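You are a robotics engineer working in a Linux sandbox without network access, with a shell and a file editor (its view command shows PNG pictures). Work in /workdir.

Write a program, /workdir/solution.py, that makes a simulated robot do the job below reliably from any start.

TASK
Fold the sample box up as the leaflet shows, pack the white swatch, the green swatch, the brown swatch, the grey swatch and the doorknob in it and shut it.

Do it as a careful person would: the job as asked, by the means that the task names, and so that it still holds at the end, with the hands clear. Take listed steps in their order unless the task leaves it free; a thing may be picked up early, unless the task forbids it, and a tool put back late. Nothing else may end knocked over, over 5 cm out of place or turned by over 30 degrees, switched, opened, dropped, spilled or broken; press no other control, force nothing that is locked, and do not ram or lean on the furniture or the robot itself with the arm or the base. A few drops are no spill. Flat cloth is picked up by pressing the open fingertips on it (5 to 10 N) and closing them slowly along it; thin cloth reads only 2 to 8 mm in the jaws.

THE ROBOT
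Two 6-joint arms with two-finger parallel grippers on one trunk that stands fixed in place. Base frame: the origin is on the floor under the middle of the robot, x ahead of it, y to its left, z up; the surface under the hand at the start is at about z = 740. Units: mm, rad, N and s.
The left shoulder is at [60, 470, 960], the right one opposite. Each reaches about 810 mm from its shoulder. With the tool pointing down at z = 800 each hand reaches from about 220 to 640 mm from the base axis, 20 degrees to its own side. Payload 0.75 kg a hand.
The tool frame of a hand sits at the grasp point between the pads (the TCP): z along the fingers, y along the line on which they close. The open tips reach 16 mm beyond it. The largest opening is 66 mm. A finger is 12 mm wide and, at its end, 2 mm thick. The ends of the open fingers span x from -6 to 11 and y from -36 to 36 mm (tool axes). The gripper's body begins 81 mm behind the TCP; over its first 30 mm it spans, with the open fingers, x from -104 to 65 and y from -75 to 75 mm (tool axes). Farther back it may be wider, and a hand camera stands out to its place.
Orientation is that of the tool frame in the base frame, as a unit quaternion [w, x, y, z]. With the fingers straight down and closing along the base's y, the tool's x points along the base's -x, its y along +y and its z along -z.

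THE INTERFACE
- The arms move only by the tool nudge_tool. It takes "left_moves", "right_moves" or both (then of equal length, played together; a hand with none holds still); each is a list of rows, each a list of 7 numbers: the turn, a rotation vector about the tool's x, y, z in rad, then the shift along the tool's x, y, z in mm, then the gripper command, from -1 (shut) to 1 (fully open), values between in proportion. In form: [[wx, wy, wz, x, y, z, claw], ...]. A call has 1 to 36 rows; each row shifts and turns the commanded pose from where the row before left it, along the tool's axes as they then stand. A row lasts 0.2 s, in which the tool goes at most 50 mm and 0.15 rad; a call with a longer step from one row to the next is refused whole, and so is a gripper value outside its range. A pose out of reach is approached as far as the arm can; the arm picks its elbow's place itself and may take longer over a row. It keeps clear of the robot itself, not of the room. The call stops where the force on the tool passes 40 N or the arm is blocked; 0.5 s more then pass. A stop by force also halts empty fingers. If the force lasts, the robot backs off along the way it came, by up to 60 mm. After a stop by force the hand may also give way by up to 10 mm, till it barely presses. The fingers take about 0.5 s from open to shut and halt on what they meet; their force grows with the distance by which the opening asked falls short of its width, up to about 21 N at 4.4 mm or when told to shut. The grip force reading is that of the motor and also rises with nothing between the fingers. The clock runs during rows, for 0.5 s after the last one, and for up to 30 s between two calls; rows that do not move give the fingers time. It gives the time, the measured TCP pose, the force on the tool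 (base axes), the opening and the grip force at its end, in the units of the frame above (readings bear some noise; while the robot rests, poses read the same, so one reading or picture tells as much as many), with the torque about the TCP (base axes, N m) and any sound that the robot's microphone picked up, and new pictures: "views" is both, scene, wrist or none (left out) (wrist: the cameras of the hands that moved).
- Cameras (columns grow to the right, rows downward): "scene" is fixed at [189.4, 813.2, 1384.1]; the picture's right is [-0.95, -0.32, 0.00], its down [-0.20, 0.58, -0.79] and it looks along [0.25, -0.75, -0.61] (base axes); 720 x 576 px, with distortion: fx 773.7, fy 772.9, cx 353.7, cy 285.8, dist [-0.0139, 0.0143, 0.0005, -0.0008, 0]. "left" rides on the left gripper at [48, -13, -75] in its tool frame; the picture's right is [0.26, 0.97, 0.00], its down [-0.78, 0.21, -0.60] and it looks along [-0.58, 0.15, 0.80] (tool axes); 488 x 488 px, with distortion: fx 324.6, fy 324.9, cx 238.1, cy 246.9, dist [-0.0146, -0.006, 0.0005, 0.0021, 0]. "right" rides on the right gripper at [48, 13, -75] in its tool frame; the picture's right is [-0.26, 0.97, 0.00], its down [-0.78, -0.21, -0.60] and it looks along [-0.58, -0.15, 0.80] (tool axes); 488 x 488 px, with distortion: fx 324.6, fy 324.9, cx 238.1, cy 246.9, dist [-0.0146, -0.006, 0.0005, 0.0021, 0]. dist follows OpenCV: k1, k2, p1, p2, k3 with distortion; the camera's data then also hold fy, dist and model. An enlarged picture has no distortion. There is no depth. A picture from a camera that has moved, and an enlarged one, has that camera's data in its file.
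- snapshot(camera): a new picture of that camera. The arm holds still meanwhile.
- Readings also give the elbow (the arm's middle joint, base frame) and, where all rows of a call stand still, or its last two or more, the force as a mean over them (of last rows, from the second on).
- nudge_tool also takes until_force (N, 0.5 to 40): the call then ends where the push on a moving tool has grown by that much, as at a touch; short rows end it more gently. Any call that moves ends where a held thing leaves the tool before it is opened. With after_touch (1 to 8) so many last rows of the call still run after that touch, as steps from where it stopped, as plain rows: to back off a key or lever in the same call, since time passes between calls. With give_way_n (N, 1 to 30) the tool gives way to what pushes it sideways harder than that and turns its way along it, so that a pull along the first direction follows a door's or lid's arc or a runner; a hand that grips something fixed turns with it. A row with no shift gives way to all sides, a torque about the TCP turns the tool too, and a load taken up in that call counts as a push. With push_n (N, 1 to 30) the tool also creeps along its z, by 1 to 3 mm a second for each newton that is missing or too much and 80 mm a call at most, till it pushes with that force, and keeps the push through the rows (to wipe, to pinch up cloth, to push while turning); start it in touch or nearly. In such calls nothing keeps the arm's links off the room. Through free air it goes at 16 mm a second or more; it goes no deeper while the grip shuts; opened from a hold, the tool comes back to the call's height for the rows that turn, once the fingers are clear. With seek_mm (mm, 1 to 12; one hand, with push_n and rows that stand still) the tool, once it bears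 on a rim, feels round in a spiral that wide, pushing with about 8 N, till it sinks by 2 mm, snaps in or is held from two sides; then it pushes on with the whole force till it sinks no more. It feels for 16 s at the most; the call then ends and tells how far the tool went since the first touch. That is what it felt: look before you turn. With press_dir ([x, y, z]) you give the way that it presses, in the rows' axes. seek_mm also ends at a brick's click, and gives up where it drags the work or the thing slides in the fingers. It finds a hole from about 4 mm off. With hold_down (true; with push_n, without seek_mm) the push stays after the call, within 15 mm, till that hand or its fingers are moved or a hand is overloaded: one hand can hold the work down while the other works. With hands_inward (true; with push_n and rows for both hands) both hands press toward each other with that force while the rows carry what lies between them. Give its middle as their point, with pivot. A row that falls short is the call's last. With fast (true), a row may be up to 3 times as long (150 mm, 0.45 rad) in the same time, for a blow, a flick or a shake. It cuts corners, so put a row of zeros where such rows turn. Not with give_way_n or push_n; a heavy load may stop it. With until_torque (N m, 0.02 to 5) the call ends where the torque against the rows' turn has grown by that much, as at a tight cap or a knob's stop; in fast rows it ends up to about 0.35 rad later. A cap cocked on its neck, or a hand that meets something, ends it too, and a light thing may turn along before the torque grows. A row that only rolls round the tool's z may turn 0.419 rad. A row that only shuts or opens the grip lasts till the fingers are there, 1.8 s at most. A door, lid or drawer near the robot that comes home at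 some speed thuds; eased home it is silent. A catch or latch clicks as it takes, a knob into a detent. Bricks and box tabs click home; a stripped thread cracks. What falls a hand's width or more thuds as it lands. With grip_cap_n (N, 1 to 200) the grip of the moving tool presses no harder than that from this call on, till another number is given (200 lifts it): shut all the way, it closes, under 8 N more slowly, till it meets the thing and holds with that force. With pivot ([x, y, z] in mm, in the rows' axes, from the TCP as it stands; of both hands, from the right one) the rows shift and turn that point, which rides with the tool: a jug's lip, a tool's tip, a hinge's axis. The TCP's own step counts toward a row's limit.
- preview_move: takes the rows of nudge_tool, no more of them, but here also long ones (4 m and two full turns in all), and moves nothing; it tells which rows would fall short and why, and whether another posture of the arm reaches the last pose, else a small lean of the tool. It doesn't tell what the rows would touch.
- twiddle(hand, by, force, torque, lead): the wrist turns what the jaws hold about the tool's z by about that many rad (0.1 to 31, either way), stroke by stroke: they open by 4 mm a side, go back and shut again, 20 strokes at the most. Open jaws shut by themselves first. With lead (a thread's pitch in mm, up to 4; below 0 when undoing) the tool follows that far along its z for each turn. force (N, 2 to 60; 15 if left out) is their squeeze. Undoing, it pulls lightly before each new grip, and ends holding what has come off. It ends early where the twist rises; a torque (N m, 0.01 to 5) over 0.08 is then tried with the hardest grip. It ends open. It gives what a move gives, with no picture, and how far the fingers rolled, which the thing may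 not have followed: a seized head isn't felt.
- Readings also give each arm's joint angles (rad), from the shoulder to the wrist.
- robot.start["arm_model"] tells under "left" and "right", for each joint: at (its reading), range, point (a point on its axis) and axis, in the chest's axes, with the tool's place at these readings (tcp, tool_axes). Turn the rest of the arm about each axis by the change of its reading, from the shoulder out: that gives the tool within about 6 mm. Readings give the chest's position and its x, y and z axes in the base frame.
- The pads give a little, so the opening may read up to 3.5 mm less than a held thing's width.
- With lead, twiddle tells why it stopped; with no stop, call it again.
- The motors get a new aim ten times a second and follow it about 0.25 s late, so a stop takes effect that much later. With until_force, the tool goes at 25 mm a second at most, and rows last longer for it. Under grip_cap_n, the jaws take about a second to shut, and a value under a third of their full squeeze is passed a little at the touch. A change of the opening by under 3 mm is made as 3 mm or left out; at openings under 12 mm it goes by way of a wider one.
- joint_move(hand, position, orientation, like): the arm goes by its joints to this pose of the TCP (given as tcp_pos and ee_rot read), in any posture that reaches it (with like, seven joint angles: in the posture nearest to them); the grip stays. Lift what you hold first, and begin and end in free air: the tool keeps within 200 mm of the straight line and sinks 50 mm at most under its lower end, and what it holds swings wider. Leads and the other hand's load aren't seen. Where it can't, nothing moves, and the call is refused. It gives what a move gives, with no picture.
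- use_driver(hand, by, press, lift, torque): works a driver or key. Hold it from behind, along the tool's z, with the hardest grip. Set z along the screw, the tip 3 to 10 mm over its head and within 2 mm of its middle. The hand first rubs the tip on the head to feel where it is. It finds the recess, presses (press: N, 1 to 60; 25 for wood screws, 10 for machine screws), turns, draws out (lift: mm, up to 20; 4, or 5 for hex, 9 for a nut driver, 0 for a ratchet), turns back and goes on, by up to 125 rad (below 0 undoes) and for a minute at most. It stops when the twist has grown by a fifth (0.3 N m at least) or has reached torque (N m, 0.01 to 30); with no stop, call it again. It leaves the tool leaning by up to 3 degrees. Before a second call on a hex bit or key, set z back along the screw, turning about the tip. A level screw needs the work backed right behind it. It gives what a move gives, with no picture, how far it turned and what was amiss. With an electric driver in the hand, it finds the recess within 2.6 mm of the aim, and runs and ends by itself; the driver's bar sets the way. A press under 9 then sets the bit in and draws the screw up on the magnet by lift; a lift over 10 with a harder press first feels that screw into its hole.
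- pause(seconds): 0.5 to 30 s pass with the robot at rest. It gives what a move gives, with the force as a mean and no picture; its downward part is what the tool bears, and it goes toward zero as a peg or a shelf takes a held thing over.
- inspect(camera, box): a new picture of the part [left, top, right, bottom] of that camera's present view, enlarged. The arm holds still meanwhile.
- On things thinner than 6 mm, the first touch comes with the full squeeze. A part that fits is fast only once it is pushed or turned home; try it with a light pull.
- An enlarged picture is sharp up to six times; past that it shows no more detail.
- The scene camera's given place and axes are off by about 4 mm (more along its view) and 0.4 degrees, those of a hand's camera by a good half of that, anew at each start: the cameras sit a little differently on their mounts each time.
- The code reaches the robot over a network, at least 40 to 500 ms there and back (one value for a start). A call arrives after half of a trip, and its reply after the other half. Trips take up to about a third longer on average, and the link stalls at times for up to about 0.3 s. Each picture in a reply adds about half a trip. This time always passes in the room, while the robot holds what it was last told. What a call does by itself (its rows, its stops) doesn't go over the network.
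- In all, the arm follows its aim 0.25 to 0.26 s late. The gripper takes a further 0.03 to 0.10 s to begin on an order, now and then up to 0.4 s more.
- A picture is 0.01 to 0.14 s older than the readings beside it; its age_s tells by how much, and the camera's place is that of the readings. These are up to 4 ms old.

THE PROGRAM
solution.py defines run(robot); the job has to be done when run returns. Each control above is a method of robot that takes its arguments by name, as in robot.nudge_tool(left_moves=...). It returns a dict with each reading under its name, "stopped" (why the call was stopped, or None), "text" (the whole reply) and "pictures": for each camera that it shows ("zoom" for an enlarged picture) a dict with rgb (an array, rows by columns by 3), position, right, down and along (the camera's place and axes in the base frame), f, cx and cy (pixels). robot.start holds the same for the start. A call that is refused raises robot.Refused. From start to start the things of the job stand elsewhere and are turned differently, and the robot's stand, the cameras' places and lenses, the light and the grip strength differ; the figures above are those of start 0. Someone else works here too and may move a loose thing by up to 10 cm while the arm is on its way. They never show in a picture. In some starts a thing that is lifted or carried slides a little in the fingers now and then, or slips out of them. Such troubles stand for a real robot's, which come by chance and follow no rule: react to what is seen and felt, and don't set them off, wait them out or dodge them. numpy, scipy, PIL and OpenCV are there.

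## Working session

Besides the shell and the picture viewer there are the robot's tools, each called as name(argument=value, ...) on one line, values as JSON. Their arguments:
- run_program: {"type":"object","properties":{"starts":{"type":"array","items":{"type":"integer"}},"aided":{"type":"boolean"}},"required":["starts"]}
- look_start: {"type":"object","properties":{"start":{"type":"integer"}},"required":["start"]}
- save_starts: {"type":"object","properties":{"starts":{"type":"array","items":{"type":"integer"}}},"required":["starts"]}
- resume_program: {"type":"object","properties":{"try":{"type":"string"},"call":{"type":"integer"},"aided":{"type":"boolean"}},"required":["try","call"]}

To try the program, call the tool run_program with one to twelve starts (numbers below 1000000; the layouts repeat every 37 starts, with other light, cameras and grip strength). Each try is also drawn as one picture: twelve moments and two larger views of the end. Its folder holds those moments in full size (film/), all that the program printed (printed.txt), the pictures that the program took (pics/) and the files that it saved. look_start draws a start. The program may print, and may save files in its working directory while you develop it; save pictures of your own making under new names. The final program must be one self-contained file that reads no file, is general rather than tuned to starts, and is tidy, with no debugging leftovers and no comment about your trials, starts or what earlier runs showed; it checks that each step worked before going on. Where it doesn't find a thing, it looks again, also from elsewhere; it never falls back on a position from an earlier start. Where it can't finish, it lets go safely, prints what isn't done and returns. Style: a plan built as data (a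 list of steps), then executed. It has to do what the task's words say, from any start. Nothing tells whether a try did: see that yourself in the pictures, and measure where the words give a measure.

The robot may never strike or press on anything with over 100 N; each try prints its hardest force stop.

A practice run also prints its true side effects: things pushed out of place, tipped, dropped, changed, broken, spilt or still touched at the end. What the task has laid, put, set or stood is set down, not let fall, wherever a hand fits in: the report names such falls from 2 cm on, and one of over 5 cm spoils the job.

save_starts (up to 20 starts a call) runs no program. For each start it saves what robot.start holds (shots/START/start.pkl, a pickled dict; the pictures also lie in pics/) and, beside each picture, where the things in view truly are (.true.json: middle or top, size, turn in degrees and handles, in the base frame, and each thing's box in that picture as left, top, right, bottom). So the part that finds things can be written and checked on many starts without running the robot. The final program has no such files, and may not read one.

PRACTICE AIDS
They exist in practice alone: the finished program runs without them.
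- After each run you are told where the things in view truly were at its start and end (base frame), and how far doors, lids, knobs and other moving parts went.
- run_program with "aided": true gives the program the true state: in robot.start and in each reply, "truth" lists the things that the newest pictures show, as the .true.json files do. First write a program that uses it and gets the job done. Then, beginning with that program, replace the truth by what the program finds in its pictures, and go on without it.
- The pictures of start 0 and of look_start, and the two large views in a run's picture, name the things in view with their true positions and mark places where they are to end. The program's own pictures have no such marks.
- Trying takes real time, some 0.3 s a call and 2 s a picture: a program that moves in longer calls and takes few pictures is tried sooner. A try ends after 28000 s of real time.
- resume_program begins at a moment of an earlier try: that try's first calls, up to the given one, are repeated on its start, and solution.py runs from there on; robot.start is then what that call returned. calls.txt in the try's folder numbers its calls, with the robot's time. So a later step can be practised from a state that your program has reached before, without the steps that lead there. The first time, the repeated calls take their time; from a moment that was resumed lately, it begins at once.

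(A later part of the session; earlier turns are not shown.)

```bash
cd /workdir && ls && wc -l *.py
```

```text
__pycache__
boxm.py
cal1.pkl
cal1.py
cal2.pkl
cal2.py
cal3.py
cal4.py
cal5.py
dev.py
dev2.py
fr.py
fr2.py
fr3.py
fr4.py
fr5.py
fv.py
geo.py
kin.py
lay.py
mont.py
pics
plat.py
rect.py
rig.py
rig0.py
runs
shots
solution.py
start0
t1.py
top.py
vis.py
   51 boxm.py
   19 cal1.py
   21 cal2.py
   21 cal3.py
   12 cal4.py
   17 cal5.py
  153 dev.py
  124 dev2.py
   20 fr.py
   18 fr2.py
    8 fr3.py
   23 fr4.py
   39 fr5.py
   17 fv.py
   19 geo.py
   51 kin.py
    8 lay.py
   14 mont.py
    8 plat.py
    9 rect.py
  144 rig.py
   18 rig0.py
    6 solution.py
   10 t1.py
   15 top.py
   43 vis.py
  888 total
```

```bash
cd /workdir && cat rig.py boxm.py
```

```text
from vis import *
from scipy.optimize import least_squares
D=np.pi/180
QMID={h:np.array([-.9*SIGN[h][0]*-1*-1,.4,1.6,0,1.1,0]) for h in SIGN}
QMID={'left':np.array([-.9,.4,1.6,0,1.1,0]),'right':np.array([.9,.4,1.6,0,1.1,0])}
SIG=np.r_[np.array([2,1.2,1.2,4,2,4])*D,[.004]*6,[1.]*3,[.2*D]*3,[1.3]*3]
LOCAL=np.array([.09,.09,.14,.18,.16,.2])*D
def small(x): return pose(rv(x[:3]),x[3:6])
def delta(T): return np.r_[lg(T[:3,:3]),T[:3,3]]
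def flat(b): return pose(rz(b[2]),[b[0],b[1],TABLE])
def servo(h,q):
    T,p,a=chain(h,q); u=unit(p[2]-p[1]); f=unit(p[3]-p[2]); n=np.cross(a[1],u); fx=np.cross(a[4],f); z,x=T[:3,2],T[:3,0]
    t=lambda v,j:v[0]*a[j][1]-v[1]*a[j][0]
    sag=np.array([0,t(-1.155*u-.294*n-.413*f-.076*fx-.2*z-.037*x,1),t(-.255*f+.216*fx-.071*z+.196*x,2),t(-.424*z+.06*x,3),t(-.084*z-.039*x,4),t(-.257*x,5)])
    return sag*D,np.array([0,1.188*(t(.5*u+.3*f,1)-.6),0,0,0,0])*D
KP=np.array([110,280,300,80,80,20.])*1000
class W:
    def __init__(s,T,grip=None,force=(0,0,0),step=None,rows=1): s.T,s.grip,s.force,s.step,s.rows=T,grip,np.array(force,float),step,rows
class Arm:
    def __init__(s,h,r):
        s.h=h; s.x=np.zeros(21); s.grip=1.; s.play=np.array([.29,.79,.46,.14,.11,.31])*D; s.bias=np.zeros(6)
        s.P=np.diag(np.r_[[3.]*3,[.4*D]*3,np.array([.05,.08,.06,.04,.03,.06])*D,LOCAL]**2)
        s.q=joints(r,h); s.cmd=fk(h,s.q+servo(h,s.q)[0]); s.want=s.q.copy(); s.at=s.q.copy(); s.force=np.zeros(3); s.lead=np.zeros(6); s.sent=s.q.copy(); s.mount=inv(read(r,h))@campose(r['pictures'][h])
    def learn(s,before,free):
        keep=np.exp(-np.linalg.norm(s.q-before)/.7); F=np.r_[np.ones(12),[keep]*6]
        s.bias*=keep; s.P=s.P*np.outer(F,F)+np.diag(np.r_[np.array([.3]*3+[.04*D]*3)**2*(1-keep),np.zeros(6),LOCAL**2*(1-keep**2)])
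        ok=(np.abs(s.lead)>.99)&((s.q-before)*s.lead>.25*D)
        if not free or not ok.any(): return
        c=np.array([380,0,850.]); sag,extra=servo(s.h,s.q); X=np.block([[np.eye(3),-np.cross(np.eye(3),s.cmd[:3,3]-c).T*-1],[np.zeros((3,3)),np.eye(3)]])
        X[:3,3:]=np.cross(np.eye(3),s.cmd[:3,3]-c).T
        H=np.c_[-np.linalg.pinv(jac(s.h,s.q)*np.r_[1,1,1,200,200,200][:,None],1e-2)@(X*np.r_[1,1,1,200,200,200][:,None]),np.diag(s.lead),np.eye(6)][ok]
        e=(s.sent-s.q-sag-(s.play+extra)*s.lead-s.bias)[ok]
        K=s.P@H.T@np.linalg.inv(H@s.P@H.T+np.eye(ok.sum())*(.08*D)**2); d=K@e; s.P=s.P-K@H@s.P
        s.cmd=pose(rv(d[3:6]),c+d[:3]-rv(d[3:6])@c)@s.cmd; s.play=s.play+d[6:12]; s.bias=s.bias+d[12:]
    def true(s,q=None,x=None):
        q=s.q if q is None else q; x=s.x if x is None else x
        T=fk(s.h,q+x[:6]+x[6:12]*(q-QMID[s.h])); T[:3,3]+=x[12:15]; return T
    def cam(s,q=None,x=None):
        return s.true(q,x)@s.mount@small((s.x if x is None else x)[15:])
    def motor(s,T,near):
        q=ik(s.h,pose(T[:3,:3],T[:3,3]-s.x[12:15]),near+s.x[:6])
        if q is None: raise ValueError(f'{s.h} out of reach {T[:3,3].round()}')
        q=(q-s.x[:6]+s.x[6:12]*QMID[s.h])/(1+s.x[6:12])
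        if (q<QMIN+.01).any() or (q>QMAX-.01).any(): raise ValueError(f'{s.h} joint limit {(q/D).round()}')
        return q
    def aimed(s): return s.true(s.want)
    def goal(s): return s.true(s.at)
    def row(s,q,g,force):
        s.at=q; s.force=force; J=jac(s.h,q); q=q+(J[:3].T@force+J[3:].T@np.cross(fk(s.h,q)[:3,2]*15.5,force))/KP
        s.lead=np.clip(s.lead+(q-s.want)/(.04*D),-1,1); s.want=q; s.grip=g; sag,extra=servo(s.h,q)
        s.sent=q+sag+(s.play+extra)*s.lead*np.interp(np.linalg.norm(force),[5,18],[1,.5])+s.bias
        T=fk(s.h,s.sent); d=delta(inv(s.cmd)@T); s.cmd=T
        return [*map(float,d),float(g)]
class Rig:
    def __init__(s,robot):
        s.robot=robot; s.r=robot.start; s.arm={h:Arm(h,s.r) for h in SIGN}; s.obs=[]; s.boxes=[]; s.fixed=[]
    def take(s,r):
        s.r=r
        for h,a in s.arm.items():
            if h+'_tcp_pos' in r:
                q=joints(r,h); T=read(r,h); J=jac(h,q); e=np.r_[T[:3,3]-fk(h,q)[:3,3],lg(T[:3,:3]@fk(h,q)[:3,:3].T)]
                W=np.diag([1/.08]*3+[1/.0012]*3); A=np.vstack([W@J,np.eye(6)/.0012])
                a.q=q+np.linalg.lstsq(A,np.r_[W@e,np.zeros(6)],rcond=None)[0]
        return r
    def move(s,step=30,views=None,hold=1,free=False,opt={},**paths):
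        paths={h:[w if isinstance(w,W) else W(w) for w in (p if isinstance(p,list) else [p])] for h,p in paths.items()}
        seq={h:[] for h in paths}; last={h:W(s.arm[h].goal(),s.arm[h].grip,s.arm[h].force) for h in paths}
        for k in range(max(map(len,paths.values()))):
            nxt={}; n=1
            for h,p in paths.items():
                w=p[min(k,len(p)-1)]; nxt[h]=W(last[h].T if w.T is None else w.T,last[h].grip if w.grip is None else w.grip,w.force); st=w.step or step
                d=delta(inv(last[h].T)@nxt[h].T); n=max(n,w.rows,int(np.ceil(max(np.linalg.norm(d[3:])/st,np.linalg.norm(d[:3])/min(.115,st*.01)))))
            for h in paths:
                A,B=last[h],nxt[h]
                seq[h]+=[W(lerp(A.T,B.T,t),A.grip+(B.grip-A.grip)*t,A.force+(B.force-A.force)*t) for t in np.arange(1,n+1)/n]
            last=nxt
        rows={}
        for h in paths:
            a=s.arm[h]; rows[h]=[]; q=a.at
            for w in seq[h]+seq[h][-1:]*hold: q=a.motor(w.T,q); rows[h].append((q,w.grip,w.force))
        n=len(rows[h]); before={h:s.arm[h].q.copy() for h in paths}
        for h in paths:
            a=s.arm[h]; e=a.want-a.q; a.lead=np.clip(a.lead+np.where(np.abs(e)>.1*D,e,0)/(.04*D),-1,1)
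        k=0
        while k<n:
            out={h:[] for h in paths}; idx=[]
            while k<n and len(idx)<=33:
                R={h:s.arm[h].row(*rows[h][k]) for h in paths}
                m=max(int(max(np.linalg.norm(x[:3])/.145,np.linalg.norm(x[3:6])/48))+1 for x in R.values()); idx+=[k]*m; k+=1
                for h,x in R.items():
                    P=[lerp(np.eye(4),small(np.array(x[:6])),t) for t in np.arange(m+1)/m]; out[h]+=[[*map(float,delta(inv(A)@B)),x[6]] for A,B in zip(P,P[1:])]
            r=s.take(s.robot.nudge_tool(**{h+'_moves':out[h] for h in paths},**({'views':views} if views and k>=n else {}),**opt))
            if r['stopped']:
                print('STOP',r['stopped'][:90])
                for h in paths: a=s.arm[h]; a.cmd=fk(h,a.q); a.want=a.q.copy(); a.at=a.q.copy(); a.lead[:]=0; a.force=np.zeros(3)
                if 'left the tool' not in r['stopped']: return r
                k=min(idx[min(int(r['stopped'].split('row ')[1].split()[0]),len(idx))-1],n-1)
        for h in paths:
            if np.linalg.norm((s.arm[h].goal()-s.arm[h].true())[:3,3])>20: raise RuntimeError('short: '+r['text'][:600])
            s.arm[h].learn(before[h],free)
        return r
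    def press(s,h,force,**kw):
        a=s.arm[h]; a.at=a.q.copy(); return s.move(**{h:W(None,None,force,rows=3)},**kw)
    def observe(s,h,p,k=-1,wide=False):
        a=s.arm[h]; f=fit_cam(p,a.cam(),flat(s.boxes[k]))
        if f is None or f['rms']>.5 or f['n']<40: print('bad view',h,f and (f['n'],f['rms'])); return None
        cov=np.linalg.inv(f['H']/.6**2+np.diag([1/.05**2]*3+[1/15.**2]*3))+np.diag([(.05*D)**2]*3+[.3**2]*3)
        s.obs.append((h,a.q.copy(),k%len(s.boxes),inv(flat(s.boxes[k]))@f['C'],np.linalg.cholesky(np.linalg.inv(cov)).T))
        s.solve(); return f
    def relocate(s,h,p):
        s.boxes.append(s.boxes[-1].copy()); return s.observe(h,p)
    def solve(s):
        def res(x):
            X={'left':x[:21],'right':x[21:42]}; B=x[42:].reshape(-1,3)
            return np.concatenate([W@delta(inv(flat(B[k])@Z)@s.arm[h].cam(q,X[h])) for h,q,k,Z,W in s.obs]+[x[:21]/SIG,x[21:42]/SIG]+[(B[k]-b)/sg for k,(b,sg) in enumerate(s.fixed)])
        r=least_squares(res,np.r_[s.arm['left'].x,s.arm['right'].x,np.ravel(s.boxes)],method='lm',x_scale=np.r_[SIG,SIG,[1,1,.01]*len(s.boxes)],xtol=1e-4,ftol=1e-4)
        s.arm['left'].x=r.x[:21]; s.arm['right'].x=r.x[21:42]; s.boxes=list(r.x[42:].reshape(-1,3)); s.cost=2*r.cost
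def truth_box(tr):
    T={t['name']:t for t in tr}; b=T['sample box']; a=(b['yaw']%360-180)*D
    if 'sample box inner wall' in T and 'sample box lid' in T and abs(T['sample box back wall']['now'])<2 and abs(T['sample box front wall']['now'])<2:
        d=np.array(T['sample box inner wall']['centre'])-np.array(T['sample box lid']['centre']); a=np.arctan2(d[1],d[0])-np.pi/2
    return np.array([*b['centre'][:2],a])
SHORT={'right side':'nS','left side':'fS','right front ear':'nFE','left front ear':'fFE','right back ear':'nBE','left back ear':'fBE','front wall':'F','wall top':'T','inner wall':'I','back wall':'B','lid':'L','right lid wing':'nW','left lid wing':'fW','lid flap':'LF'}
def brief(r):
    o=[]
    for t in r.get('truth',[]):
        n=t['name']
        if n=='sample box': o.insert(0,'box%s y%.0f t%s'%([int(v) for v in t['centre']],t['yaw']%360-180,t['tilt']))
        elif 'now' in t and abs(t['now'])>.4: o.append('%s=%.0f'%(SHORT.get(n[11:],n),t['now']))
    return ' '.join(o)
DOWN=np.array([0,0,-1.])
def home(h): return pose(aim(DOWN,[-1,0,0]),[300,330 if h=='left' else -330,980])
def calibrate(g):
    b=truth_box(g.robot.start['truth']); g.boxes=[b]; g.fixed=[(b,np.array([.5,.5,.2*D]))]; B=flat(b)
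    g.move(left=home('left'),right=home('right'),step=36,free=True)
    for h,sg,v0 in (('left',1,60),('right',-1,-170)):
        for p,look in [((-90,sg*130,230),(0,0,0)),((-120,sg*10,180),(0,0,0)),((0,sg*130,170),(-20,sg*10,0)),((-70,sg*80,130),(-50,sg*20,0))]:
            p=tf(B,np.add(p,[0,v0,0])); look=tf(B,np.add(look,[0,v0,0])); rad=unit((p-SHOULDER[h])*[1,1,0])
            T=pose(aim(DOWN+.2*rad,p-look),p)
            r=g.move(step=36,views='wrist',free=True,**{h:T}); g.observe(h,r['pictures'][h])
        g.move(step=36,free=True,**{h:home(h)})
    for h,a in g.arm.items(): print(h,(a.x[:6]/D).round(1),a.x[18:].round(1),(a.play/D).round(2))
    print('cost',round(g.cost,1))
def tip(R,p,off=(0,0,15.5)): return pose(R,np.asarray(p,float)-R@np.asarray(off,float))
from rig import *
def _m(poly,su,sv=1): return np.array(poly,float)*[su,sv]
def _sym(half): h=np.array(half,float); return np.vstack([h,h[::-1]*[-1,1]])
# name: parent, outward direction, hinge offset along it, outline in the flat blank
PANELS={'floor':(None,None,0,_sym([(106.5,91.5),(106.5,-91.5)])),
 'front':('floor',(0,1),91.5,_sym([(107.5,142.7),(107.5,91.5)])),
 'top':('front',(0,1),142.7,_sym([(103.8,149.5),(103.8,142.7)])),
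 'inner':('top',(0,1),149.5,_sym([(42,199.6),(44,202.7),(74,202.7),(76,199.6),(100.8,199.6),(103.5,149.5)])),
 'back':('floor',(0,-1),91.5,_sym([(107.5,-91.5),(107.5,-142.6)])),
 'lid':('back',(0,-1),142.6,_sym([(102,-142.6),(102,-315.3)])),
 'tuck':('lid',(0,-1),315.3,_sym([(96,-315.3),(85,-358)]))}
for n,su in (('near',-1),('far',1)):
    PANELS[n+' side']=('floor',(su,0),106.5,_m([(106.5,88.2),(157.5,88.2),(157.5,-88.2),(106.5,-88.2)],su))
    PANELS[n+' front ear']=(n+' side',(0,1),88.2,_m([(109.7,88.2),(109.7,149.3),(145.6,149.3),(155.5,129.5),(155.5,88.2)],su))
    PANELS[n+' back ear']=(n+' side',(0,-1),88.2,_m([(109.7,-88.2),(109.7,-147),(146,-147),(155.5,-127),(155.5,-88.2)],su))
    PANELS[n+' wing']=('lid',(su,0),102,_m([(102,-147),(110,-149.5),(122.7,-158.3),(135.3,-176.2),(144.5,-195),(144.5,-293),(102,-308)],su))
def hinge(n):
    """x along the crease, y out along the flat flap, z the inner face's normal"""
    _,d,o,_=PANELS[n]; y=np.array([*d,0.]); return pose(np.column_stack([np.cross(y,[0,0,1]),y,[0,0,1]]),y*o+[0,0,1.5])
HINGE={n:hinge(n) for n in PANELS if n!='floor'}
def frames(B,ang):
    F={'floor':B}
    for n,H in HINGE.items(): F[n]=F[PANELS[n][0]]@H@pose(rx(ang.get(n,0)*D))@inv(H)
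    return F
TRUE={'right side':'near side','left side':'far side','right front ear':'near front ear','left front ear':'far front ear','right back ear':'near back ear','left back ear':'far back ear','front wall':'front','wall top':'top','inner wall':'inner','back wall':'back','lid':'lid','right lid wing':'near wing','left lid wing':'far wing','lid flap':'tuck'}
def truth(tr):
    T={t['name']:t for t in tr}; b=T['sample box']; a=(b['yaw']%360-180)*D; c=np.array(b['centre'][:2],float); ang={}; best=60
    for k,n in TRUE.items():
        t=T.get('sample box '+k)
        if t:
            ang[n]=t['now']; d=np.array(t['centre'][:2])-c
            if n in('front','top','inner','back','lid','tuck') and np.hypot(*d)>best:
                best=np.hypot(*d); e=(np.arctan2(d[1],d[0])-np.pi/2-a+np.pi/2)%np.pi-np.pi/2; a2=a+np.clip(e,-.5*D,.5*D)
    return np.array([*c,a2 if best>60 else a]),ang
def balls(h,T,q,w=66):
    L=[(x,s*(w/2+y),z,r) for s in(-1,1) for x,y,z,r in[(0,2,11,5),(0,6,-3,8),(-1,11,-20,13),(-3,15,-42,19),(-4,14,-62,20)]]
    L+=[(0,y,-87,22) for y in(-55,-20,20,55)]+[(0,0,-120,36),(0,0,-160,36),(0,0,-200,42),(54,-13*SIGN[h][0]*-1,-85,16),(30,0,-100,15),(-60,0,-115,28),(-95,0,-117,28)]
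    L=np.array(L,float); p=chain(h,q)[1]
    arm=[np.r_[p[3]+(p[2]-p[3])*t,r] for t,r in((.2,48),(.4,48),(.6,35),(.8,35),(1,45))]
    return np.vstack([np.c_[tf(T,L[:,:3]),L[:,3]],arm])
def gap(A,B): return (np.linalg.norm(A[:,None,:3]-B[None,:,:3],axis=2)-A[:,None,3]-B[None,:,3]).min()
def room(A,easel=600):
    x,z,r=A[:,0],A[:,2],A[:,3]; big=r>10
    return min((np.hypot(np.maximum(x-180,0),np.maximum(z-833,0))-r).min(),(z-TABLE-r)[big].min()+8,(easel+(z-TABLE)*.3-x-r).min()+15)

def _cloud(poly):
    lo,hi=poly.min(0),poly.max(0); g=np.stack(np.meshgrid(*[np.linspace(a+.5,b-.5,int((b-a)/12)+2) for a,b in zip(lo,hi)]),-1).reshape(-1,2)
    g=g[[cv2.pointPolygonTest(poly.astype('f4'),tuple(map(float,p)),True)>-2 for p in g]]; return np.c_[g,np.full(len(g),1.5)]
CLOUD={n:_cloud(p[3]) for n,p in PANELS.items()}
def cloud(B,ang,skip=()):
    F=frames(B,ang); P=np.vstack([tf(F[n],c) for n,c in CLOUD.items() if n not in skip]); P=P[P[:,2]>TABLE+10]; return np.c_[P,np.full(len(P),1.5)]
```

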